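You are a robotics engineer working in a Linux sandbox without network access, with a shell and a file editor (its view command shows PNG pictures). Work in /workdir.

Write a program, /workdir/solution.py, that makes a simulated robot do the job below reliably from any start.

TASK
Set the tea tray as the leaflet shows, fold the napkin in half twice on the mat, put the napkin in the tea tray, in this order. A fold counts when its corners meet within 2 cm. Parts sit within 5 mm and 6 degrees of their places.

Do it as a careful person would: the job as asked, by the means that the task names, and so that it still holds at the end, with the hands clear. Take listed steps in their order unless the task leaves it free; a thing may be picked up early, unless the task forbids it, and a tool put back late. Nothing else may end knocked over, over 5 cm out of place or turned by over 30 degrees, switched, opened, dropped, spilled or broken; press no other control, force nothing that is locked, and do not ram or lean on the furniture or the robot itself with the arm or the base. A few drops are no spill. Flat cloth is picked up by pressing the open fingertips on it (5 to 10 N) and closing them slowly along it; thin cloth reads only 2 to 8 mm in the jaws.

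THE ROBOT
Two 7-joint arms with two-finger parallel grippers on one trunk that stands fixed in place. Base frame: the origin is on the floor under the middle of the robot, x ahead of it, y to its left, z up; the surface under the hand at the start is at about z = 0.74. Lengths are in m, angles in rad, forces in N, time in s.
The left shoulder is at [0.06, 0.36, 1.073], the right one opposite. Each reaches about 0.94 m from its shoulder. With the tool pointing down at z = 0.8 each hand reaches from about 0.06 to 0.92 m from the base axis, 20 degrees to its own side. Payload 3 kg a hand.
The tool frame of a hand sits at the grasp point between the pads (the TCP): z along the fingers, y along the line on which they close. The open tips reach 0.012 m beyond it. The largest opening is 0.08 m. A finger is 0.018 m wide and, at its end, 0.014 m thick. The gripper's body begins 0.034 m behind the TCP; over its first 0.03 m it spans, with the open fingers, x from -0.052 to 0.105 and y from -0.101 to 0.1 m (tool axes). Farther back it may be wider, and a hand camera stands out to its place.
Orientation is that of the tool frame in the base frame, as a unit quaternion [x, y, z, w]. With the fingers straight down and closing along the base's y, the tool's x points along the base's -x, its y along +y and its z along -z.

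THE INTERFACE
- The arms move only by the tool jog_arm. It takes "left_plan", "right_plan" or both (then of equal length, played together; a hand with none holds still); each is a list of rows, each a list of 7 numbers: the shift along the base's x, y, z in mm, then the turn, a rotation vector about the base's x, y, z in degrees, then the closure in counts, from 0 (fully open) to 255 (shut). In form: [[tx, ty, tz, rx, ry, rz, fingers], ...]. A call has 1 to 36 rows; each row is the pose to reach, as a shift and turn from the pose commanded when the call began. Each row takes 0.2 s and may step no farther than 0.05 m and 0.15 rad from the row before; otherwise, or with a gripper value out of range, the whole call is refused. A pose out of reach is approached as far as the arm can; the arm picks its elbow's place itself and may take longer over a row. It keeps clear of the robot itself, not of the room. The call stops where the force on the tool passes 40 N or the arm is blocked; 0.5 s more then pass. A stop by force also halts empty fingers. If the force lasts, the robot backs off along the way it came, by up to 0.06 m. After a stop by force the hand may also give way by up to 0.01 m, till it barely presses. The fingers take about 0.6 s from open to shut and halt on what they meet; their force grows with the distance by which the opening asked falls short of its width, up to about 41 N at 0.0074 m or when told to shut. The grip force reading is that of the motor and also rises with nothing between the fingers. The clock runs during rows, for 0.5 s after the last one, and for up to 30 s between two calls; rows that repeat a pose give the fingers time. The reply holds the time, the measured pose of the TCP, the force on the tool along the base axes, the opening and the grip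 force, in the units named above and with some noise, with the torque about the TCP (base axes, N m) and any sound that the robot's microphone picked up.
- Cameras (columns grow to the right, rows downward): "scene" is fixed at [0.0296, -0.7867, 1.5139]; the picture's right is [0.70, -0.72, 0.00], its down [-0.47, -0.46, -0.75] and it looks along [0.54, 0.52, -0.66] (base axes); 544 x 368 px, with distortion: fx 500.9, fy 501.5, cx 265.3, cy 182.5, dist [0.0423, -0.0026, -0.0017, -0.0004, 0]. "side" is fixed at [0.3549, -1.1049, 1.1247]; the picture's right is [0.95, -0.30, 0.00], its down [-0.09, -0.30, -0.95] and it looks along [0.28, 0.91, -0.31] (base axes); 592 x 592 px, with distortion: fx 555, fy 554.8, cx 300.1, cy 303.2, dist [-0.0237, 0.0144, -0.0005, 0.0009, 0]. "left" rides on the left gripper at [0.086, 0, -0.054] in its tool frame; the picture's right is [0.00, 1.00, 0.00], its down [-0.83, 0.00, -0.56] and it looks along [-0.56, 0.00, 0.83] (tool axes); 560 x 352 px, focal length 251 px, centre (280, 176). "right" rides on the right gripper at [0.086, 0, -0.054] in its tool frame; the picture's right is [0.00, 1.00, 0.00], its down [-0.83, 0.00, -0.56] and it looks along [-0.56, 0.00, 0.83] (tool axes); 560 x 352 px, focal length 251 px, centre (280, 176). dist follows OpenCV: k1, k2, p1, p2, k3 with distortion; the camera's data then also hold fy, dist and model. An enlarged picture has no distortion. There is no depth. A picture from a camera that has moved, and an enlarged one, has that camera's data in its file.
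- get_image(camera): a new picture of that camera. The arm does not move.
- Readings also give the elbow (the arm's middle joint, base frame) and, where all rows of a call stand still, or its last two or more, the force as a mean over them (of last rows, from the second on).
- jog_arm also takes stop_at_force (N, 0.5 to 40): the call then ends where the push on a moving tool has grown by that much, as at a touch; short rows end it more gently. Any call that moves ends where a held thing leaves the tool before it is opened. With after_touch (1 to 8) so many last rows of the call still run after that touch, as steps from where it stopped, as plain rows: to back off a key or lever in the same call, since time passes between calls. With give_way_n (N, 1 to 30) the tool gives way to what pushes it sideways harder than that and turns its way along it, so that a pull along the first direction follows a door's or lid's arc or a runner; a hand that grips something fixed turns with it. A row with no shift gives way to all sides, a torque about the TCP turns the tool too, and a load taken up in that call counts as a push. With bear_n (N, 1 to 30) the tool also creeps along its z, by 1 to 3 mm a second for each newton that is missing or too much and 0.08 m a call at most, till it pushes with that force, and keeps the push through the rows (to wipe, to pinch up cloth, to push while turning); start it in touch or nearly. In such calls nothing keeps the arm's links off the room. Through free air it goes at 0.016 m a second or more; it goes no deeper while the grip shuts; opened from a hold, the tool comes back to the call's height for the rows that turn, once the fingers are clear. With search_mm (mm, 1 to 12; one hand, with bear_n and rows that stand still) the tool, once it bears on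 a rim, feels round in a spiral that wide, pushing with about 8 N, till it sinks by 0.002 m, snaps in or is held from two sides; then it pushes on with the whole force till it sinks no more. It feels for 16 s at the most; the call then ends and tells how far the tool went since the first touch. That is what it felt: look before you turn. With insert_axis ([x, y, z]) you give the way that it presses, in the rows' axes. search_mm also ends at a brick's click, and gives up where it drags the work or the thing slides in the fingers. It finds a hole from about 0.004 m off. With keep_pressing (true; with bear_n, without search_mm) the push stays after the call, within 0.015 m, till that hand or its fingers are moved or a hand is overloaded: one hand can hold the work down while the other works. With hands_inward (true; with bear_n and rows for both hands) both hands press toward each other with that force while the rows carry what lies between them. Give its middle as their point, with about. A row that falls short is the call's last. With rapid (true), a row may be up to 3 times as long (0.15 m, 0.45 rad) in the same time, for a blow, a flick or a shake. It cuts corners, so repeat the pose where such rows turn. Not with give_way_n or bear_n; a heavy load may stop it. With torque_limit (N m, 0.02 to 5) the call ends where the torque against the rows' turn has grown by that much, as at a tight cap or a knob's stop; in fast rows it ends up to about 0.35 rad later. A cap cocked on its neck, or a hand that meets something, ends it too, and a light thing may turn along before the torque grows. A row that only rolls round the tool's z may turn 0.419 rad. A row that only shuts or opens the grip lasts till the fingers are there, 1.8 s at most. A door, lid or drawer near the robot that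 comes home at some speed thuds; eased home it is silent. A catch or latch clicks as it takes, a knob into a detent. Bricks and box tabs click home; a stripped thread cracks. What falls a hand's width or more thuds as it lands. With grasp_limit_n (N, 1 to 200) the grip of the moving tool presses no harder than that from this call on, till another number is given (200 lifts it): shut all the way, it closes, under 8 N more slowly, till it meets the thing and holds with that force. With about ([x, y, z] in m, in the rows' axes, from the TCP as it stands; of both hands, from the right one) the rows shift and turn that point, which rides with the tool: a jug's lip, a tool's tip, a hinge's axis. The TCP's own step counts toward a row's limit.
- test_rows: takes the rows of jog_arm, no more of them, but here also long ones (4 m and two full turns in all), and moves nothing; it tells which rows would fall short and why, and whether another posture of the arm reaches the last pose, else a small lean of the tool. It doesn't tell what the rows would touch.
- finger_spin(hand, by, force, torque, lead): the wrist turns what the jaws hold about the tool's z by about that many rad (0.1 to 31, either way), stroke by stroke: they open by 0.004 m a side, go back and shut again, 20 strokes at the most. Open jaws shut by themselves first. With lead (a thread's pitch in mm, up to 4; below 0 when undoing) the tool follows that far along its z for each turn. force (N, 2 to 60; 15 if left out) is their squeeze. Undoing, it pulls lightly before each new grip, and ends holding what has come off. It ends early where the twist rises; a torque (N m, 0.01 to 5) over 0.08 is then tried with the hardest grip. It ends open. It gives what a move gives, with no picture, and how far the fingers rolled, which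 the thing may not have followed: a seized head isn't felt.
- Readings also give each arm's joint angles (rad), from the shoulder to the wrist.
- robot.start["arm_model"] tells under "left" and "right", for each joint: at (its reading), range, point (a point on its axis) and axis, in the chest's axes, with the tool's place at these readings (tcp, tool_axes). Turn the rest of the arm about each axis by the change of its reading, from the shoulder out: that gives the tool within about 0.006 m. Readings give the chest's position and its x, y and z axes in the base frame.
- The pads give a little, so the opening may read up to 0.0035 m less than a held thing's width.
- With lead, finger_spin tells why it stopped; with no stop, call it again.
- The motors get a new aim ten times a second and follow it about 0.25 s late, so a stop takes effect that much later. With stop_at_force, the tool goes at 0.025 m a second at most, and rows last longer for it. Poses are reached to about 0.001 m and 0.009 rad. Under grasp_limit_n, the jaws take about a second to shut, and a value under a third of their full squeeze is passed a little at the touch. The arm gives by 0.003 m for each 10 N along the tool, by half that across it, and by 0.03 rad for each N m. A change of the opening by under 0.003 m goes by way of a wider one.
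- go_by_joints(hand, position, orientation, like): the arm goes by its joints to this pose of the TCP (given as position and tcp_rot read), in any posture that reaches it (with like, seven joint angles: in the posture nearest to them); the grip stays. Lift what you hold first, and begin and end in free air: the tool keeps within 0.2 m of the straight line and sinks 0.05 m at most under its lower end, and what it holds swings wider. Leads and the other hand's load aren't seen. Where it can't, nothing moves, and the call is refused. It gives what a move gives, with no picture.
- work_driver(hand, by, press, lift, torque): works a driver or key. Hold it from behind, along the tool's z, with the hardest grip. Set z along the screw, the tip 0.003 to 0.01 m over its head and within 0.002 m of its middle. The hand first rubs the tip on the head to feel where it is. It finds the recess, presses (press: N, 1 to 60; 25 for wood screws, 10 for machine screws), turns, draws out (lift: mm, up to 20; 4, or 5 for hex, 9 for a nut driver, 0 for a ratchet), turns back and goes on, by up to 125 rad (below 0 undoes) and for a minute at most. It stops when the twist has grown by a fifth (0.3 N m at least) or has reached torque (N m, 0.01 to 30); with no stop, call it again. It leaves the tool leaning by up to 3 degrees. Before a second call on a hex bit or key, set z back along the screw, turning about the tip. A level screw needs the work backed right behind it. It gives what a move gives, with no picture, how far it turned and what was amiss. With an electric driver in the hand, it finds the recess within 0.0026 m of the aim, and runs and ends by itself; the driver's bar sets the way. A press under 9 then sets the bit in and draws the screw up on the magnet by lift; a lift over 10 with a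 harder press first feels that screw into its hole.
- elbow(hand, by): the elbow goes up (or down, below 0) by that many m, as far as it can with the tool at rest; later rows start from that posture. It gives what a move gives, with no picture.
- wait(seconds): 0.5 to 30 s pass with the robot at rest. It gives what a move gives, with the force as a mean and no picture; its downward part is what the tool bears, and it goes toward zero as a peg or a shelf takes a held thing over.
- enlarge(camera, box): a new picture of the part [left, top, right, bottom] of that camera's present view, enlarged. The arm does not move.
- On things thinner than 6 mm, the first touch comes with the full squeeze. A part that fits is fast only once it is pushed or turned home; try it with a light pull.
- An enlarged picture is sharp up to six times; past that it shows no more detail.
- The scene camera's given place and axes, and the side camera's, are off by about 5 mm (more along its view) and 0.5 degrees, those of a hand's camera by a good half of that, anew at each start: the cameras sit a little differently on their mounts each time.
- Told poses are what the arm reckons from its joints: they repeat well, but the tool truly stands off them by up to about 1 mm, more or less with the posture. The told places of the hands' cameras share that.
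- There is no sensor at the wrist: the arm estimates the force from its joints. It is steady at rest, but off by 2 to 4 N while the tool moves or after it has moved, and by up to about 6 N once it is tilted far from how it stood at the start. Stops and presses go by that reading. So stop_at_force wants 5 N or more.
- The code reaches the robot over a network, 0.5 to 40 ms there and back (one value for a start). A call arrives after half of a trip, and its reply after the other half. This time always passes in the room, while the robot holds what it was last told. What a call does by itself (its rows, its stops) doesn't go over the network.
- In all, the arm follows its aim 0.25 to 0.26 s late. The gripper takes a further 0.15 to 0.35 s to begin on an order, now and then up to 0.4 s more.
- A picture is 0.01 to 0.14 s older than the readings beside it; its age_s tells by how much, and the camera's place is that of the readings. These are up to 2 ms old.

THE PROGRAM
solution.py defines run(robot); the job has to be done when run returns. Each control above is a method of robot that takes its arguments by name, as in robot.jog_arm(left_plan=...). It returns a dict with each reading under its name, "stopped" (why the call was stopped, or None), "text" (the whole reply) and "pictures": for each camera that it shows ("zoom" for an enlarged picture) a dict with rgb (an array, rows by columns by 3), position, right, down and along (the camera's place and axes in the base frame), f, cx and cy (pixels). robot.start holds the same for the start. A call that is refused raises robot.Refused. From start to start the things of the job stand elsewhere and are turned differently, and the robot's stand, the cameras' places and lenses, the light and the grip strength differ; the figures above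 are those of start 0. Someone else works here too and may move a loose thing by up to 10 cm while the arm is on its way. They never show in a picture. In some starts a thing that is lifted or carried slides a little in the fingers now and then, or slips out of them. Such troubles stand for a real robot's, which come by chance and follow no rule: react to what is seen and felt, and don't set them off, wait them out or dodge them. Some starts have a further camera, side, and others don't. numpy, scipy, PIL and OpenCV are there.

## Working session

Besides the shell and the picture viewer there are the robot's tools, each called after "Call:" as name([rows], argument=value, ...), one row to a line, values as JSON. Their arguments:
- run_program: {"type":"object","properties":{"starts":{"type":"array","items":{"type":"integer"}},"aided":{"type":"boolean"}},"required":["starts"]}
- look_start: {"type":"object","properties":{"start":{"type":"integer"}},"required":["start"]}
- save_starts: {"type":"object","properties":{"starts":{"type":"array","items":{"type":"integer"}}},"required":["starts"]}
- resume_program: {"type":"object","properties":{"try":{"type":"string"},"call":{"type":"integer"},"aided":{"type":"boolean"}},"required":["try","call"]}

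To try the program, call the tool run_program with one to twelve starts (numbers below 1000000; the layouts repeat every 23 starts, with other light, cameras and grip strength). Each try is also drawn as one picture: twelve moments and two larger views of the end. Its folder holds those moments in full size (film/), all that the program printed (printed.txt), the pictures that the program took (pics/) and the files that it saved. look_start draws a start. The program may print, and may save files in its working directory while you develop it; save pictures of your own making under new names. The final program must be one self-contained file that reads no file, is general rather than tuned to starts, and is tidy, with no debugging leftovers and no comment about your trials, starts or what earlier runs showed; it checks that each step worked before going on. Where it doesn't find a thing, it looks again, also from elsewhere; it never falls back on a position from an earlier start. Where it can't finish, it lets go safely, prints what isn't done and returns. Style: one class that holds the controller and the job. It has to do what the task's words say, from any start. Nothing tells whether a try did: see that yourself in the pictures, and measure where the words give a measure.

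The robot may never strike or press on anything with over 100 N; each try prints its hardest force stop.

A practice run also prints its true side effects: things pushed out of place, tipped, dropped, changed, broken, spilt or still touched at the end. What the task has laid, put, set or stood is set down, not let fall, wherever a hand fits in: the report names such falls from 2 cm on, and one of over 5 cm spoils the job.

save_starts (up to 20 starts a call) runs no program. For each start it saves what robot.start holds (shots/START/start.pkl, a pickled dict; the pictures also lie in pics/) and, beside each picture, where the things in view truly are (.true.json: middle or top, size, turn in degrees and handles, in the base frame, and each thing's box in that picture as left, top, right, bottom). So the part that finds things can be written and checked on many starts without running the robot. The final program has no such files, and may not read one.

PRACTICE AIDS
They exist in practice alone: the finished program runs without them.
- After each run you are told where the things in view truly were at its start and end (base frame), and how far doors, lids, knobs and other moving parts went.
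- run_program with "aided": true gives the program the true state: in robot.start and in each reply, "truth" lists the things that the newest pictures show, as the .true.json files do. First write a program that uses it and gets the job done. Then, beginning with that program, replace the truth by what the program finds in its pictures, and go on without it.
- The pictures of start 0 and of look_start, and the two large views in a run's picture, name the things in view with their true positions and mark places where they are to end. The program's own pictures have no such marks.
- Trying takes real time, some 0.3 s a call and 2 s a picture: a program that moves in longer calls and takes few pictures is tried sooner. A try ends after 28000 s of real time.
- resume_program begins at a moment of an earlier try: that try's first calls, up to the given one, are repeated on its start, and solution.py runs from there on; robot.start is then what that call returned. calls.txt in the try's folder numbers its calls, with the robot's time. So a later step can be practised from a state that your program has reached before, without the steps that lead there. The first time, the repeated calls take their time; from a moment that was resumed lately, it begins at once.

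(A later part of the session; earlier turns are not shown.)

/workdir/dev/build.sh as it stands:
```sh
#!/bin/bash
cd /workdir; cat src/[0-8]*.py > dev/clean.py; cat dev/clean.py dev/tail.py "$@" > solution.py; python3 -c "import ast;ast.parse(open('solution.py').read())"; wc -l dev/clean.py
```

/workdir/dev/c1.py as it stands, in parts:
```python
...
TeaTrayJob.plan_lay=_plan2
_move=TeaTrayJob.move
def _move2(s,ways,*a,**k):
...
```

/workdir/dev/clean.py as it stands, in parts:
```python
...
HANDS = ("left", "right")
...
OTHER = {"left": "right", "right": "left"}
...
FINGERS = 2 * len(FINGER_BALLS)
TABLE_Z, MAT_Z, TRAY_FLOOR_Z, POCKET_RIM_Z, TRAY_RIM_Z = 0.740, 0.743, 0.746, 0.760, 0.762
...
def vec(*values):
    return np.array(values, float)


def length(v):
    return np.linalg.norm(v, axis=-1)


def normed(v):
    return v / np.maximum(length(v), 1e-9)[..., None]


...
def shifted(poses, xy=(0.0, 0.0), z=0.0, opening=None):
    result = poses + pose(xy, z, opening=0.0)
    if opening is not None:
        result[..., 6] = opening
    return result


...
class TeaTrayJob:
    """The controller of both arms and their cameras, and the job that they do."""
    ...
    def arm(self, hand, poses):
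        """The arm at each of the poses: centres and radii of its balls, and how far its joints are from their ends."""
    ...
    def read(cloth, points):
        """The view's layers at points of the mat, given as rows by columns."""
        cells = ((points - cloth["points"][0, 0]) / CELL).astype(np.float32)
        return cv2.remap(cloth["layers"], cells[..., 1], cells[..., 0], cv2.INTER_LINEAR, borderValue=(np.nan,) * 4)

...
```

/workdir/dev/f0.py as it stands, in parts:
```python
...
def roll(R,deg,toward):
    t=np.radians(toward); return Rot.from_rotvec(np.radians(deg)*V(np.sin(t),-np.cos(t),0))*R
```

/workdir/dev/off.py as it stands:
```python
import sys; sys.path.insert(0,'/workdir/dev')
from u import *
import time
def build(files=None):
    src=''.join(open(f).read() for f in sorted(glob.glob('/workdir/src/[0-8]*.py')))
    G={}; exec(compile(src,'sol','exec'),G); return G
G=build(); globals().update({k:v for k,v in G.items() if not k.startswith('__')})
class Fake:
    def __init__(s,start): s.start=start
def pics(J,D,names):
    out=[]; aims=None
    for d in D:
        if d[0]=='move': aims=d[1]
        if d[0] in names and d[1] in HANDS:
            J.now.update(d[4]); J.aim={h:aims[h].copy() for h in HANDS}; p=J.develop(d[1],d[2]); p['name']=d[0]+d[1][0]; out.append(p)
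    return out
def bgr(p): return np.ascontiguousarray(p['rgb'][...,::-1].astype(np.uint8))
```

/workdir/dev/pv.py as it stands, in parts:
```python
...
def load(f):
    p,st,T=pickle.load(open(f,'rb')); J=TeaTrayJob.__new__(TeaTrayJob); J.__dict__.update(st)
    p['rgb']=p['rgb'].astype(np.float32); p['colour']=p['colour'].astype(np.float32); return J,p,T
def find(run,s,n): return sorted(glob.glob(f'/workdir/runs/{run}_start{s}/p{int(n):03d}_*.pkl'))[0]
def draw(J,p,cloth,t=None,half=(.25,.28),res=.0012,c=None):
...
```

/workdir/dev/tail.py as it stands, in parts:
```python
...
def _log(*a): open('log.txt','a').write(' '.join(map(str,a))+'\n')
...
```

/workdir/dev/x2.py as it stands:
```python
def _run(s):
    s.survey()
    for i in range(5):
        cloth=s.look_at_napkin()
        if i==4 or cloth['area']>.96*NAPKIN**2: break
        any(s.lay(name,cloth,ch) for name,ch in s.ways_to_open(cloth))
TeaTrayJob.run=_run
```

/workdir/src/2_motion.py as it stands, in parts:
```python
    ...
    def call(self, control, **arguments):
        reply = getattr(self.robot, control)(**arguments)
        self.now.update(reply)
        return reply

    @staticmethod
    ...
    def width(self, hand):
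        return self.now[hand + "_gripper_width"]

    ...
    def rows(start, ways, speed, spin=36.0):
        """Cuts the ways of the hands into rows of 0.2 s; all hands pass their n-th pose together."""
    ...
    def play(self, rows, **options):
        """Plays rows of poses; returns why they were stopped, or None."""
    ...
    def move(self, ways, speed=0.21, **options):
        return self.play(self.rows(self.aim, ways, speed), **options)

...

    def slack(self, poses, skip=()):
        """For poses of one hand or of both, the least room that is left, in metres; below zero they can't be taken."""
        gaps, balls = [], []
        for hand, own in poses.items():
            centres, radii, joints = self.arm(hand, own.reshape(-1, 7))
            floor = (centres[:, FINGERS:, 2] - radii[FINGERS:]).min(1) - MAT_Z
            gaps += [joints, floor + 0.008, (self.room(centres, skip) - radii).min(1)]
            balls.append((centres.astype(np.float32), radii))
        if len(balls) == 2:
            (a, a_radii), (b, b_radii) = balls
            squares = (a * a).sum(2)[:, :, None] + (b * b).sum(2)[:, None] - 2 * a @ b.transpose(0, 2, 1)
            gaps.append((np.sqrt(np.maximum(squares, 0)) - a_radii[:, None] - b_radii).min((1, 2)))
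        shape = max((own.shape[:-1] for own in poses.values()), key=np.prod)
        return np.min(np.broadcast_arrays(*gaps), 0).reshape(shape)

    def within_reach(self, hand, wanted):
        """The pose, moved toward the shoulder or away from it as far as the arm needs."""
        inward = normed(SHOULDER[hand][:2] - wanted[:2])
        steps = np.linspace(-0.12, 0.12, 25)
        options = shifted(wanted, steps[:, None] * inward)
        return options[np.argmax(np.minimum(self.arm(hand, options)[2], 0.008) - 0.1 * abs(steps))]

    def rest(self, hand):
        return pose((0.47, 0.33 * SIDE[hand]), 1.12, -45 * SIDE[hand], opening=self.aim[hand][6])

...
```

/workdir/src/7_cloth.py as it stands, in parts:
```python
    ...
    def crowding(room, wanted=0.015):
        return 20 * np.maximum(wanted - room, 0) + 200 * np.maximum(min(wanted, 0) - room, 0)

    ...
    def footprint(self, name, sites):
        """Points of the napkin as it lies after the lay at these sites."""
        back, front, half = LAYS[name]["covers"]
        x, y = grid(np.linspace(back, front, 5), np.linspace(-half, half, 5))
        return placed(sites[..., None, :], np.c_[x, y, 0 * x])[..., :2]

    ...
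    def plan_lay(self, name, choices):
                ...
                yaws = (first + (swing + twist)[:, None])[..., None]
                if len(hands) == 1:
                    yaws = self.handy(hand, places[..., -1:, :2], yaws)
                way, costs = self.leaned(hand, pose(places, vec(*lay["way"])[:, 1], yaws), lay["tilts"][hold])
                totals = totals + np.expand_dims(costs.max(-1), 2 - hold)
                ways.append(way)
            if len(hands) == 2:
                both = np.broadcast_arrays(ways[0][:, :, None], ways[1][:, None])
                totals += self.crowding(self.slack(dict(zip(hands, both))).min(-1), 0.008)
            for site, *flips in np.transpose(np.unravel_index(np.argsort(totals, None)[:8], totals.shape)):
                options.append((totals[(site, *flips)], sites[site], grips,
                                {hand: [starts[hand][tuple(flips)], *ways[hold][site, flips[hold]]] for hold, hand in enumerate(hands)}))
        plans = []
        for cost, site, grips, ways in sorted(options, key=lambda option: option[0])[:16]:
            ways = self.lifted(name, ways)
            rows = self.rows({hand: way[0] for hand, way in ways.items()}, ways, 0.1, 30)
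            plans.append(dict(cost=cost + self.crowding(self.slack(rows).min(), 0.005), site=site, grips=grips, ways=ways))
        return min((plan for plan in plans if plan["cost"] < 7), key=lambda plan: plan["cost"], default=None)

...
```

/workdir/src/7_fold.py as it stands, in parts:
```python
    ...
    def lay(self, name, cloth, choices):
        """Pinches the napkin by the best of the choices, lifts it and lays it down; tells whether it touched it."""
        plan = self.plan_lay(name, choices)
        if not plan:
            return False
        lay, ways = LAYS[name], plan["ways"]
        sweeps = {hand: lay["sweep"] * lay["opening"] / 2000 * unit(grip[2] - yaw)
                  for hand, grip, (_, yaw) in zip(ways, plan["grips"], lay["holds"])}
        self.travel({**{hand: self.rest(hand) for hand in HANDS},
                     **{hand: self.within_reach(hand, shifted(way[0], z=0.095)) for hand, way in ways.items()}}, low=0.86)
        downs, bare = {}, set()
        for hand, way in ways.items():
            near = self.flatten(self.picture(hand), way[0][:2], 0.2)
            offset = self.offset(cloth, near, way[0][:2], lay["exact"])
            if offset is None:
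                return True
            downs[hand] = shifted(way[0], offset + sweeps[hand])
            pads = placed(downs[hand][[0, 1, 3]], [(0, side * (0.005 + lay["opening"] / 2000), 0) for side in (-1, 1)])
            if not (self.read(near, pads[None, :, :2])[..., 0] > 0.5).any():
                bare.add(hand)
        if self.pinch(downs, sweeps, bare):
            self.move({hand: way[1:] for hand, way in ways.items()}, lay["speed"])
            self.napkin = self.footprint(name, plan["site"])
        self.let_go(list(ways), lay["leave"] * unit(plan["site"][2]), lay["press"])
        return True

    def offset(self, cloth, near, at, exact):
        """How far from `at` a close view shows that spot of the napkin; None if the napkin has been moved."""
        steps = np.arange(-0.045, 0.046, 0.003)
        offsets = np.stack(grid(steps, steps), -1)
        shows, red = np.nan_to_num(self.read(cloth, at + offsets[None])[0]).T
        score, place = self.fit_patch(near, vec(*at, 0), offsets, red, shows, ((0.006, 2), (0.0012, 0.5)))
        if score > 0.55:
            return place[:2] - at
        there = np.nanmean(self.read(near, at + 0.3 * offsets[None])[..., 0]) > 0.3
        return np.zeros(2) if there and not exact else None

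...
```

Call:
run_program(starts=[9,15,0], aided=true)

```text
start 9: the program ran to its end; ended at 6 s after 151 calls; force stops 0; side effects: none; picture: runs/051_start9/film.png
truly, at the start (base frame, m): tea tray middle [0.512, -0.371, 0.751], turned -162.0 degrees; tea caddy middle [0.826, 0.295, 0.776], turned -46.0 degrees; sugar tin middle [0.432, 0.463, 0.767], turned 3.0 degrees; milk powder tin middle [0.66, 0.414, 0.765], turned -51.0 degrees; enamel cup middle [0.539, 0.498, 0.771], turned 101.0 degrees; napkin middle [0.502, 0.113, 0.76], its own corners [[0.448, 0.207, 0.744], [0.479, 0.094, 0.744], [0.543, -0.033, 0.744], [0.547, 0.193, 0.744]], 31% lying open; mat top [0.52, 0.095, 0.743], turned -90.0 degrees; tea tray top [0.548, -0.36, 0.746], turned -162.0 degrees; tea tray leaflet middle [0.849, -0.033, 0.873], turned -99.0 degrees
truly, at the end (base frame, m): tea tray middle [0.512, -0.371, 0.751], turned -162.0 degrees; tea caddy middle [0.826, 0.295, 0.776], turned -46.0 degrees; sugar tin middle [0.432, 0.463, 0.767], turned 3.0 degrees; milk powder tin middle [0.66, 0.414, 0.765], turned -51.0 degrees; enamel cup middle [0.539, 0.498, 0.771], turned 101.0 degrees; napkin middle [0.502, 0.113, 0.76], its own corners [[0.448, 0.207, 0.744], [0.479, 0.094, 0.744], [0.543, -0.033, 0.744], [0.547, 0.193, 0.744]], 31% lying open; mat top [0.52, 0.095, 0.743], turned -90.0 degrees; tea tray top [0.548, -0.36, 0.746], turned -162.0 degrees

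start 15: the program ran to its end; ended at 3 s after 151 calls; force stops 0; side effects: none; picture: runs/051_start15/film.png
truly, at the start (base frame, m): tea tray middle [0.613, -0.407, 0.751], turned 161.0 degrees; tea caddy middle [0.832, 0.212, 0.776], turned 48.0 degrees; sugar tin middle [0.476, 0.47, 0.767], turned 87.0 degrees; milk powder tin middle [0.41, 0.349, 0.765], turned -97.0 degrees; enamel cup middle [0.493, 0.38, 0.771], turned -169.0 degrees; napkin middle [0.537, 0.023, 0.762], its own corners [[0.48, 0.088, 0.744], [0.494, -0.015, 0.744], [0.633, -0.075, 0.744], [0.542, 0.106, 0.744]], 30% lying open; mat top [0.57, 0.045, 0.743], turned -90.0 degrees; tea tray top [0.649, -0.419, 0.746], turned 161.0 degrees; tea tray leaflet middle [0.912, -0.065, 0.873], turned -90.0 degrees
truly, at the end (base frame, m): tea tray middle [0.613, -0.407, 0.751], turned 161.0 degrees; tea caddy middle [0.832, 0.212, 0.776], turned 48.0 degrees; sugar tin middle [0.476, 0.47, 0.767], turned 87.0 degrees; milk powder tin middle [0.41, 0.349, 0.765], turned -97.0 degrees; enamel cup middle [0.493, 0.38, 0.771], turned -169.0 degrees; napkin middle [0.537, 0.023, 0.762], its own corners [[0.48, 0.088, 0.744], [0.494, -0.015, 0.744], [0.633, -0.075, 0.744], [0.542, 0.106, 0.744]], 30% lying open; mat top [0.57, 0.045, 0.743], turned -90.0 degrees; tea tray top [0.649, -0.419, 0.746], turned 161.0 degrees

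start 0: the program ran to its end; ended at 8 s after 151 calls; force stops 0; side effects: none; picture: runs/051_start0/film.png
truly, at the start (base frame, m): tea tray middle [0.597, -0.429, 0.751], turned 28.0 degrees; tea caddy middle [0.768, 0.355, 0.776], turned -107.0 degrees; sugar tin middle [0.587, 0.372, 0.767], turned 173.0 degrees; milk powder tin middle [0.488, 0.379, 0.765], turned 177.0 degrees; enamel cup middle [0.672, 0.409, 0.771], turned 69.0 degrees; napkin middle [0.58, 0.03, 0.762], its own corners [[0.534, 0.124, 0.744], [0.552, 0.016, 0.744], [0.627, 0.014, 0.773], [0.614, 0.112, 0.747]], 24% lying open; mat top [0.57, 0.045, 0.743], turned -90.0 degrees; tea tray top [0.564, -0.446, 0.746], turned 28.0 degrees; tea tray leaflet middle [0.925, -0.056, 0.873], turned -87.0 degrees
truly, at the end (base frame, m): tea tray middle [0.597, -0.429, 0.751], turned 28.0 degrees; tea caddy middle [0.768, 0.355, 0.776], turned -107.0 degrees; sugar tin middle [0.587, 0.372, 0.767], turned 173.0 degrees; milk powder tin middle [0.488, 0.379, 0.765], turned 177.0 degrees; enamel cup middle [0.672, 0.409, 0.771], turned 69.0 degrees; napkin middle [0.58, 0.03, 0.762], its own corners [[0.534, 0.124, 0.744], [0.552, 0.016, 0.744], [0.627, 0.014, 0.773], [0.614, 0.112, 0.747]], 24% lying open; mat top [0.57, 0.045, 0.743], turned -90.0 degrees; tea tray top [0.564, -0.446, 0.746], turned 28.0 degrees
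```

```bash
cd /workdir/dev; cut -c1-500 ../runs/051_start9/log.txt | head -12; cat > t16.py <<'E'
from pv import *
import re,collections
J,p,T=load(find('050',3,12))
D=[x for f in glob.glob('/workdir/runs/051_*/tr.pkl') for x in pickle.load(open(f,'rb'))]
print(collections.Counter(re.sub(r'[-\d.]+','#',t)[:150] for P,t in D).most_common(6))
y=np.array(['other arm' in t for P,t in D]); print(y.mean())
M=[]
for P,t in D:
    a,ra,_=J.arm('left',P['left'][None]); b,rb,_=J.arm('right',P['right'][None]); M.append(length(a[0][:,None]-b[0])-ra[:,None]-rb)
M=np.array(M); best=[]
for e in itertools.product((0,.01,.02,.03),(0,.01,.02,.03,.04),(0,.02,.03,.04,.05),(0,.02,.03,.04,.05,.06),(0,.01,.02,.03,.04)):
    x=np.r_[np.zeros(8),np.full(8,e[0]),e[1],e[2],e[3],np.full(9,e[4])]
    g=(M-x[:,None]-x).min((1,2)); best.append((3*(y&(g>0)).sum()+(~y&(g<0)).sum(),(y&(g>0)).sum(),(~y&(g<0)).sum(),e))
print(len(D),y.sum()); [print(b) for b in sorted(best)[:8]]
E
python3 t16.py
```

```text
['stopped', 'text', 'every row is in reach', 'truth', 'pictures'] every row is in reach None
['stopped', 'text', 'every row is in reach', 'truth', 'pictures'] every row is in reach None
['stopped', 'text', 'every row is in reach', 'truth', 'pictures'] every row is in reach None
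END 2.7 {} None
[('every row is in reach', 432), ('left hand would fall short: row # (row #: the arm would meet the other arm; short by # m and # rad; another posture of the arm reaches the last pose)', 15), ('right hand would fall short: row # (row #: joint # at its end (# is at the shoulder); short by # m and # rad; another posture of the arm reaches the l', 3)]
0.03333333333333333
450 15
(np.int64(43), np.int64(10), np.int64(13), (0, 0, 0, 0, 0.01))
(np.int64(45), np.int64(15), np.int64(0), (0, 0, 0, 0, 0))
(np.int64(46), np.int64(8), np.int64(22), (0, 0.01, 0, 0, 0.01))
(np.int64(47), np.int64(13), np.int64(8), (0, 0.01, 0, 0, 0))
(np.int64(48), np.int64(8), np.int64(24), (0, 0.02, 0, 0, 0))
(np.int64(54), np.int64(10), np.int64(24), (0, 0, 0.02, 0, 0))
(np.int64(56), np.int64(8), np.int64(32), (0, 0, 0, 0, 0.02))
(np.int64(58), np.int64(7), np.int64(37), (0, 0.02, 0, 0, 0.01))
```

```bash
cd /workdir/dev; cat >> t16.py <<'E'
for (P,t),m,f in zip(D,M,y):
    if f: print(P['left'][:6].round(2),P['right'][:6].round(2),m.min().round(3),np.unravel_index(m.argmin(),m.shape),re.findall(r'row \d+|by [\d.]+ m',t)[1:3])
g=M.min((1,2)); print([(round(a,2),int(y[(g>a)&(g<a+.02)].sum()),int(((g>a)&(g<a+.02)).sum())) for a in np.arange(0,.1,.02)])
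E
python3 t16.py | tail -16 | sed -E 's/np.int64//g; s/ +/ /g'
```

```text
[ 0.57 0.1 1.13 -61.7 -5.69 10.57] [ 0.73 -0.04 1.13 153.46 0.07 10.58] 0.025 ((17), (26)) ['row 10', 'by 0.003 m']
[ 0.28 -0.12 0.95 -117.08 21.25 -1.4 ] [ 0.54 -0.15 0.95 -34.44 18.14 -12.44] 0.039 ((18), (25)) ['row 9', 'by 0.029 m']
[ 0.37 0.15 0.95 36.13 -9.69 -7.07] [ 0.69 0.14 0.95 175.78 33.33 5.7 ] 0.04 ((8), (26)) ['row 10', 'by 0.021 m']
[ 0.7 0.02 0.95 -225.74 6.69 3.96] [ 0.58 -0.16 0.95 -77.4 0. 0. ] 0.037 ((12), (14)) ['row 10', 'by 0.003 m']
[ 0.62 0.02 1.13 -62.94 0. -0. ] [ 0.83 -0.07 1.13 24.99 22.1 9.33] 0.002 ((16), (26)) ['row 10', 'by 0.017 m']
[ 0.67 0.04 0.85 -65.59 -4.96 10.93] [ 0.84 -0.12 0.85 42.21 15.01 -0.71] 0.002 ((17), (26)) ['row 10', 'by 0.013 m']
[ 0.36 0.05 1.13 -226.25 9.09 -9.3 ] [ 0.52 0.02 1.13 152.79 0. 0. ] 0.026 ((17), (26)) ['row 10', 'by 0.023 m']
[ 0.56 -0.1 0.95 -226.59 -15.12 15.98] [ 0.3 -0.13 0.95 203.92 0. 0. ] 0.052 ((21), (18)) ['row 10', 'by 0.007 m']
[0.65 0.01 0.95 3.39 0. 0. ] [ 0.8 -0.1 0.95 21.89 22.44 8.5 ] 0.016 ((16), (26)) ['row 10', 'by 0.021 m']
[ 0.45 -0.03 0.85 -193.14 -12.98 -3.52] [ 0.68 -0.13 0.85 104.58 0. 0. ] 0.024 ((17), (26)) ['row 10', 'by 0.004 m']
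[ 0.36 -0.06 0.85 -135.55 0. -0. ] [ 0.44 -0.2 0.85 82.63 -1.54 -11.9 ] 0.002 ((12), (16)) ['row 10', 'by 0.006 m']
[ 0.41 -0.09 1.13 -78.72 15.34 -19.74] [ 0.62 -0.16 1.13 134.63 31.94 -0.05] 0.02 ((16), (26)) ['row 10', 'by 0.015 m']
[ 0.66 -0.07 1.13 -208.81 9.71 -7.05] [ 0.86 -0.2 1.13 8.85 21.74 3.38] 0.034 ((16), (26)) ['row 10', 'by 0.018 m']
[ 0.56 -0.03 0.95 -220.63 0. 0. ] [ 0.75 -0.11 0.95 -65.12 0. 0. ] 0.001 ((17), (26)) ['row 10', 'by 0.029 m']
[ 0.42 -0.09 0.95 -87.51 14.5 4.4 ] [ 0.56 -0.19 0.95 75.35 3.03 11.61] 0.009 ((17), (26)) ['row 10', 'by 0.006 m']
[(np.float64(0.0), 7, 80), (np.float64(0.02), 7, 105), (np.float64(0.04), 1, 92), (np.float64(0.06), 0, 92), (np.float64(0.08), 0, 81)]
```

```bash
cd /workdir; python3 - <<'E'
import re
p='src/2_motion.py'; s=open(p).read()
old=s[s.index("    def slack(self, poses, skip=()):"):s.index("    def within_reach(")]
new='''    def slack(self, poses, skip=(), apart=0.0):
        """For poses of one hand or of both, the least room that is left, in metres; below zero they can't be taken."""
        gaps, balls = [], []
        for hand, own in poses.items():
            centres, radii, joints = self.arm(hand, own.reshape(-1, 7))
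            floor = (centres[:, FINGERS:, 2] - radii[FINGERS:]).min(1) - MAT_Z
            gaps += [joints, floor + 0.008, (self.room(centres, skip) - radii).min(1)]
            balls.append((centres.astype(np.float32), radii + np.interp(radii, (0.032, 0.05, 0.06, 0.062), (0, 0.015, 0.015, 0.025))))
        if len(balls) == 2:
            (a, a_radii), (b, b_radii) = balls
            squares = (a * a).sum(2)[:, :, None] + (b * b).sum(2)[:, None] - 2 * a @ b.transpose(0, 2, 1)
            gaps.append((np.sqrt(np.maximum(squares, 0)) - a_radii[:, None] - b_radii).min((1, 2)) - apart)
        shape = max((own.shape[:-1] for own in poses.values()), key=np.prod)
        return np.min(np.broadcast_arrays(*gaps), 0).reshape(shape)

'''
s=s.replace(old,new); open(p,'w').write(s)
p='src/7_cloth.py'; s=open(p).read()
s=s.replace('''                totals += self.crowding(self.slack(dict(zip(hands, both))).min(-1), 0.008)
''','''                totals += self.crowding(self.slack(dict(zip(hands, both))).min(-1), 0.008)
            else:
                room = self.slack({hands[0]: ways[0], OTHER[hands[0]]: self.rest(OTHER[hands[0]])}, apart=0.04)
                totals += self.crowding(room.min(-1), 0.008)[..., None]
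''')
open(p,'w').write(s)
p='src/7_fold.py'; s=open(p).read()
s=s.replace('''            self.move({hand: way[1:] for hand, way in ways.items()}, lay["speed"])
            self.napkin = self.footprint(name, plan["site"])
''','''            if self.draw(self.rows(self.aim, {hand: way[1:] for hand, way in ways.items()}, lay["speed"])):
                self.napkin = self.footprint(name, plan["site"])
''')
s=s.replace('''    def offset(self''','''    def draw(self, rows):
        """Carries the cloth along the rows, on after a slip; goes back after a bump. Tells whether it got to the end."""
        reached = 0
        for _ in range(4):
            stopped = self.play({hand: own[reached:] for hand, own in rows.items()})
            if not stopped:
                return True
            reached += np.argmin(sum(length(own[reached:, :3] - self.aim[hand][:3]) for hand, own in rows.items()))
            self.move({hand: [own[reached]] for hand, own in rows.items()}, 0.1)
            if "left the tool" not in stopped:
                break
        self.play({hand: own[reached::-1] for hand, own in rows.items()})
        return False

    def offset(self''',1)
open(p,'w').write(s)
p='dev/c1.py'; s=open(p).read()
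a=s.index("_move=TeaTrayJob.move"); b=s.index("_call3=")
s=s[:a]+'''_draw=TeaTrayJob.draw
def _sides(s,tag,zoom=False):
    raw=s.call('get_image',camera='scene')['pictures']['scene']; t=_T['napkin']; c=np.array(t['own_corners'])
    _log('           HANG',tag,'z',c[:,2].tolist(),'sides',length(c-np.roll(c,-1,0)).round(3).tolist(),[round(s.width(h)*1000,1) for h in HANDS])
    if zoom:
        A=np.array([raw['right'],raw['down'],raw['along']]).T; l=(c[np.argsort(c[:,2])[:2]]-raw['position'])@A; px=l[:,:2]/l[:,2:]*raw['f']+[raw['cx'],raw['cy']]
        m=px.mean(0); H,W=np.asarray(raw['rgb']).shape[:2]; box=np.r_[np.maximum(m-[75,50],0),np.minimum(m+[75,50],[W,H])].astype(int)
        if min(box[2:]-box[:2])>30:
            z=s.call('enlarge',camera='scene',box=box.tolist())['pictures']['zoom']; cv2.imwrite(f'hang{_n[0]:03d}{tag}.png',np.asarray(z['rgb'])[...,::-1])
def _draw2(s,rows):
    if HANG and len(rows)==2 and rows['left'][:,2].max()>1.05:
        d=normed((rows['left'][-1]-rows['left'][-8])[:2]); z=rows['left'][:,2]; k=np.nonzero(z>z.max()-.006)[0][-1]+1
        if not _draw(s,{h:w[:k] for h,w in rows.items()}): return False
        HANG(s,{h:w[k-1] for h,w in rows.items()},d)
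        return _draw(s,{h:w[k:] for h,w in rows.items()})
    return _draw(s,rows)
TeaTrayJob.draw=_draw2; HANG=None
'''+s[b:]
s=s.replace("    return r\nTeaTrayJob.call=_call4","    if 'leant' in r['text']: _log('           ELBOWS',s.now['left_elbow'],s.now['right_elbow'],s.wall)\n    return r\nTeaTrayJob.call=_call4")
open(p,'w').write(s)
E
cat > dev/x3.py <<'E'
def HANG(s,at,d):
    _sides(s,'a',True)
    def shake(xs,zs):
        s.play({h:shifted(p,vec(*xs)[:,None]*d,vec(*zs)) for h,p in at.items()},rapid=True); s.move({h:[p] for h,p in at.items()})
    tests={'Hfast':([.12,0]*4+[0],[0]*9),'V':([0]*9,[.13,0]*4+[0]),'Hslow':([.14,.14,0,0]*2+[0],[0]*9),'Vslow':([0]*9,[.14,.14,0,0]*2+[0])}
    names=list(tests); k=_n[0]%4; names=names[k:]+names[:k]
    for n in names: shake(*tests[n]); _sides(s,n,n==names[-1])
E
dev/build.sh dev/c1.py dev/x2.py dev/x3.py
```

```text
1416 dev/clean.py
```

Call:
run_program(starts=[9,15,16,0,3,2,10,12], aided=true)

```text
start 9: the program ran to its end; ended at 225 s after 114 calls; force stops 2, the hardest at 40 N; side effects: none; picture: runs/052_start9/film.png
truly, at the start (base frame, m): tea tray middle [0.512, -0.371, 0.751], turned -162.0 degrees; tea caddy middle [0.826, 0.295, 0.776], turned -46.0 degrees; sugar tin middle [0.432, 0.463, 0.767], turned 3.0 degrees; milk powder tin middle [0.66, 0.414, 0.765], turned -51.0 degrees; enamel cup middle [0.539, 0.498, 0.771], turned 101.0 degrees; napkin middle [0.502, 0.113, 0.76], its own corners [[0.448, 0.207, 0.744], [0.479, 0.094, 0.744], [0.543, -0.033, 0.744], [0.547, 0.193, 0.744]], 31% lying open; mat top [0.52, 0.095, 0.743], turned -90.0 degrees; tea tray top [0.548, -0.36, 0.746], turned -162.0 degrees; tea tray leaflet middle [0.849, -0.033, 0.873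], turned -99.0 degrees
truly, at the end (base frame, m): tea tray middle [0.512, -0.371, 0.751], turned -162.0 degrees; tea caddy middle [0.826, 0.295, 0.776], turned -46.0 degrees; sugar tin middle [0.432, 0.463, 0.767], turned 3.0 degrees; milk powder tin middle [0.66, 0.414, 0.765], turned -51.0 degrees; enamel cup middle [0.539, 0.498, 0.771], turned 101.0 degrees; napkin middle [0.562, 0.096, 0.747], its own corners [[0.373, -0.015, 0.744], [0.691, -0.09, 0.744], [0.706, 0.196, 0.741], [0.487, 0.267, 0.744]], 78% lying open; mat top [0.52, 0.095, 0.743], turned -90.0 degrees; tea tray top [0.548, -0.36, 0.746], turned -162.0 degrees; tea tray leaflet middle [0.849, -0.033, 0.873], turned -99.0 degrees

start 15: the program ran to its end; ended at 223 s after 109 calls; force stops 1, the hardest at 40 N; side effects: none; picture: runs/052_start15/film.png
truly, at the start (base frame, m): tea tray middle [0.613, -0.407, 0.751], turned 161.0 degrees; tea caddy middle [0.832, 0.212, 0.776], turned 48.0 degrees; sugar tin middle [0.476, 0.47, 0.767], turned 87.0 degrees; milk powder tin middle [0.41, 0.349, 0.765], turned -97.0 degrees; enamel cup middle [0.493, 0.38, 0.771], turned -169.0 degrees; napkin middle [0.537, 0.023, 0.762], its own corners [[0.48, 0.088, 0.744], [0.494, -0.015, 0.744], [0.633, -0.075, 0.744], [0.542, 0.106, 0.744]], 30% lying open; mat top [0.57, 0.045, 0.743], turned -90.0 degrees; tea tray top [0.649, -0.419, 0.746], turned 161.0 degrees; tea tray leaflet middle [0.912, -0.065, 0.873], turned -90.0 degrees
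truly, at the end (base frame, m): tea tray middle [0.613, -0.407, 0.751], turned 161.0 degrees; tea caddy middle [0.832, 0.212, 0.776], turned 48.0 degrees; sugar tin middle [0.476, 0.47, 0.767], turned 87.0 degrees; milk powder tin middle [0.41, 0.349, 0.765], turned -97.0 degrees; enamel cup middle [0.493, 0.38, 0.771], turned -169.0 degrees; napkin middle [0.618, 0.049, 0.752], its own corners [[0.585, 0.013, 0.744], [0.617, 0.287, 0.748], [0.633, -0.005, 0.746], [0.633, -0.169, 0.748]], 53% lying open; mat top [0.57, 0.045, 0.743], turned -90.0 degrees; tea tray top [0.649, -0.419, 0.746], turned 161.0 degrees

start 16: the program ran to its end; ended at 206 s after 106 calls; force stops 2, the hardest at 40 N; side effects: tray napkin is still touched; picture: runs/052_start16/film.png
truly, at the start (base frame, m): tea tray middle [0.69, 0.423, 0.751], turned -111.0 degrees; tea caddy middle [0.543, -0.36, 0.776], turned -133.0 degrees; sugar tin middle [0.873, -0.379, 0.767], turned -111.0 degrees; milk powder tin middle [0.638, -0.333, 0.765], turned -53.0 degrees; enamel cup middle [0.726, -0.443, 0.771], turned 105.0 degrees; napkin middle [0.754, -0.08, 0.76], its own corners [[0.759, -0.162, 0.748], [0.778, -0.063, 0.743], [0.75, 0.057, 0.744], [0.673, -0.167, 0.744]], 31% lying open; mat top [0.73, -0.045, 0.743], turned 90.0 degrees; tea tray top [0.704, 0.458, 0.746], turned -111.0 degrees; tea tray leaflet middle [0.384, 0.138, 0.873], turned 88.0 degrees
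truly, at the end (base frame, m): tea tray middle [0.69, 0.423, 0.751], turned -111.0 degrees; tea caddy middle [0.543, -0.36, 0.776], turned -133.0 degrees; sugar tin middle [0.873, -0.379, 0.767], turned -111.0 degrees; milk powder tin middle [0.638, -0.333, 0.765], turned -53.0 degrees; enamel cup middle [0.726, -0.443, 0.771], turned 105.0 degrees; napkin middle [0.896, -0.02, 0.998], its own corners [[0.848, -0.128, 0.816], [0.854, 0.08, 0.884], [0.902, 0.109, 1.134], [0.831, -0.16, 1.03]], 12% lying open; mat top [0.73, -0.045, 0.743], turned 90.0 degrees; tea tray top [0.704, 0.458, 0.746], turned -111.0 degrees
Refused('row 1 steps farther than a row can; nothing moved')

start 0: the program ran to its end; ended at 215 s after 92 calls; force stops 1, the hardest at 40 N; side effects: none; picture: runs/052_start0/film.png
truly, at the start (base frame, m): tea tray middle [0.597, -0.429, 0.751], turned 28.0 degrees; tea caddy middle [0.768, 0.355, 0.776], turned -107.0 degrees; sugar tin middle [0.587, 0.372, 0.767], turned 173.0 degrees; milk powder tin middle [0.488, 0.379, 0.765], turned 177.0 degrees; enamel cup middle [0.672, 0.409, 0.771], turned 69.0 degrees; napkin middle [0.58, 0.03, 0.762], its own corners [[0.534, 0.124, 0.744], [0.552, 0.016, 0.744], [0.627, 0.014, 0.773], [0.614, 0.112, 0.747]], 24% lying open; mat top [0.57, 0.045, 0.743], turned -90.0 degrees; tea tray top [0.564, -0.446, 0.746], turned 28.0 degrees; tea tray leaflet middle [0.925, -0.056, 0.873], turned -87.0 degrees
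truly, at the end (base frame, m): tea tray middle [0.597, -0.429, 0.751], turned 28.0 degrees; tea caddy middle [0.768, 0.355, 0.776], turned -107.0 degrees; sugar tin middle [0.587, 0.372, 0.767], turned 173.0 degrees; milk powder tin middle [0.488, 0.379, 0.765], turned 177.0 degrees; enamel cup middle [0.672, 0.409, 0.771], turned 69.0 degrees; napkin middle [0.537, 0.151, 0.758], its own corners [[0.434, 0.044, 0.754], [0.55, 0.025, 0.744], [0.598, 0.093, 0.744], [0.59, 0.176, 0.778]], 28% lying open; mat top [0.57, 0.045, 0.743], turned -90.0 degrees; tea tray top [0.564, -0.446, 0.746], turned 28.0 degrees; tea tray leaflet middle [0.925, -0.056, 0.873], turned -87.0 degrees

start 3: the program ran to its end; ended at 209 s after 94 calls; force stops 3, the hardest at 40 N; side effects: none; picture: runs/052_start3/film.png
truly, at the start (base frame, m): tea tray middle [0.44, -0.398, 0.751], turned 165.0 degrees; tea caddy middle [0.376, 0.415, 0.776], turned 141.0 degrees; sugar tin middle [0.282, 0.432, 0.767], turned -170.0 degrees; milk powder tin middle [0.479, 0.425, 0.765], turned -119.0 degrees; enamel cup middle [0.625, 0.362, 0.771], turned 33.0 degrees; napkin middle [0.421, 0.071, 0.76], its own corners [[0.376, 0.168, 0.772], [0.395, 0.063, 0.744], [0.468, 0.043, 0.774], [0.491, 0.142, 0.744]], 24% lying open; tea tray top [0.477, -0.408, 0.746], turned 165.0 degrees; tea tray leaflet middle [0.74, 0.064, 0.873], turned -95.0 degrees
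truly, at the end (base frame, m): tea tray middle [0.44, -0.398, 0.751], turned 165.0 degrees; tea caddy middle [0.376, 0.415, 0.776], turned 141.0 degrees; sugar tin middle [0.282, 0.432, 0.767], turned -170.0 degrees; milk powder tin middle [0.479, 0.425, 0.765], turned -119.0 degrees; enamel cup middle [0.625, 0.362, 0.771], turned 33.0 degrees; napkin middle [0.547, 0.143, 0.749], its own corners [[0.623, 0.304, 0.741], [0.478, 0.288, 0.744], [0.506, -0.021, 0.744], [0.629, -0.015, 0.741]], 43% lying open; mat top [0.42, 0.095, 0.743], turned -90.0 degrees; tea tray top [0.477, -0.408, 0.746], turned 165.0 degrees; tea tray leaflet middle [0.74, 0.064, 0.873], turned -95.0 degrees

start 2: the program ran to its end; ended at 251 s after 126 calls; force stops 1, the hardest at 40 N; side effects: none; picture: runs/052_start2/film.png
truly, at the start (base frame, m): tea tray middle [0.731, 0.409, 0.751], turned -26.0 degrees; tea caddy middle [0.552, -0.464, 0.776], turned 92.0 degrees; sugar tin middle [0.766, -0.436, 0.767], turned 144.0 degrees; milk powder tin middle [0.892, -0.476, 0.765], turned 69.0 degrees; enamel cup middle [0.677, -0.463, 0.771], turned -82.0 degrees; napkin middle [0.714, -0.052, 0.762], its own corners [[0.793, -0.143, 0.744], [0.757, -0.035, 0.744], [0.72, 0.043, 0.749], [0.647, -0.117, 0.744]], 28% lying open; mat top [0.73, -0.095, 0.743], turned 90.0 degrees; tea tray top [0.697, 0.425, 0.746], turned -26.0 degrees; tea tray leaflet middle [0.416, -0.03, 0.873], turned 91.0 degrees
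truly, at the end (base frame, m): tea tray middle [0.731, 0.409, 0.751], turned -26.0 degrees; tea caddy middle [0.552, -0.464, 0.776], turned 92.0 degrees; sugar tin middle [0.766, -0.436, 0.767], turned 144.0 degrees; milk powder tin middle [0.892, -0.476, 0.765], turned 69.0 degrees; enamel cup middle [0.677, -0.463, 0.771], turned -82.0 degrees; napkin middle [0.713, -0.008, 0.749], its own corners [[0.832, -0.176, 0.746], [0.851, 0.146, 0.744], [0.554, 0.142, 0.747], [0.546, -0.129, 0.744]], 78% lying open; mat top [0.73, -0.095, 0.743], turned 90.0 degrees; tea tray top [0.697, 0.425, 0.746], turned -26.0 degrees; tea tray leaflet middle [0.416, -0.03, 0.873], turned 91.0 degrees

start 10: the program ran to its end; ended at 238 s after 111 calls; force stops 0; side effects: none; picture: runs/052_start10/film.png
truly, at the start (base frame, m): tea tray middle [0.68, -0.398, 0.751], turned -83.0 degrees; tea caddy middle [0.859, 0.368, 0.776], turned 49.0 degrees; sugar tin middle [0.7, 0.322, 0.767], turned 26.0 degrees; milk powder tin middle [0.553, 0.413, 0.765], turned 97.0 degrees; enamel cup middle [0.709, 0.435, 0.771], turned 96.0 degrees; napkin middle [0.694, 0.019, 0.763], its own corners [[0.615, 0.078, 0.753], [0.672, -0.026, 0.744], [0.82, -0.076, 0.745], [0.682, 0.105, 0.745]], 29% lying open; mat top [0.67, 0.045, 0.743], turned -90.0 degrees; tea tray top [0.676, -0.36, 0.746], turned -83.0 degrees; tea tray leaflet middle [0.998, -0.202, 0.873], turned -94.0 degrees
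truly, at the end (base frame, m): tea tray middle [0.68, -0.398, 0.751], turned -83.0 degrees; tea caddy middle [0.859, 0.368, 0.776], turned 49.0 degrees; sugar tin middle [0.7, 0.322, 0.767], turned 26.0 degrees; milk powder tin middle [0.553, 0.413, 0.765], turned 97.0 degrees; enamel cup middle [0.709, 0.435, 0.771], turned 96.0 degrees; napkin middle [0.675, 0.031, 0.747], its own corners [[0.588, 0.181, 0.744], [0.51, -0.123, 0.744], [0.832, -0.137, 0.751], [0.785, 0.178, 0.744]], 82% lying open; mat top [0.67, 0.045, 0.743], turned -90.0 degrees; tea tray top [0.676, -0.36, 0.746], turned -83.0 degrees

start 12: the program ran to its end; ended at 196 s after 101 calls; force stops 1, the hardest at 40 N; side effects: none; picture: runs/052_start12/film.png
truly, at the start (base frame, m): tea tray middle [0.538, -0.429, 0.751], turned 173.0 degrees; tea caddy middle [0.767, 0.29, 0.776], turned -11.0 degrees; sugar tin middle [0.332, 0.351, 0.767], turned 143.0 degrees; milk powder tin middle [0.381, 0.45, 0.765], turned 150.0 degrees; enamel cup middle [0.498, 0.413, 0.771], turned -53.0 degrees; napkin middle [0.47, -0.009, 0.762], its own corners [[0.446, 0.087, 0.744], [0.443, -0.019, 0.744], [0.497, -0.168, 0.744], [0.514, 0.058, 0.744]], 28% lying open; mat top [0.47, 0.045, 0.743], turned -90.0 degrees; tea tray top [0.576, -0.434, 0.746], turned 173.0 degrees; tea tray leaflet middle [0.805, -0.039, 0.873], turned -92.0 degrees
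truly, at the end (base frame, m): tea tray middle [0.538, -0.429, 0.751], turned 173.0 degrees; tea caddy middle [0.767, 0.29, 0.776], turned -11.0 degrees; sugar tin middle [0.332, 0.351, 0.767], turned 143.0 degrees; milk powder tin middle [0.381, 0.45, 0.765], turned 150.0 degrees; enamel cup middle [0.498, 0.413, 0.771], turned -53.0 degrees; napkin middle [0.475, 0.053, 0.747], its own corners [[0.392, 0.221, 0.747], [0.307, -0.002, 0.743], [0.529, -0.166, 0.756], [0.691, 0.116, 0.741]], 81% lying open; mat top [0.47, 0.045, 0.743], turned -90.0 degrees; tea tray top [0.576, -0.434, 0.746], turned 173.0 degrees; tea tray leaflet middle [0.805, -0.039, 0.873], turned -92.0 degrees
```

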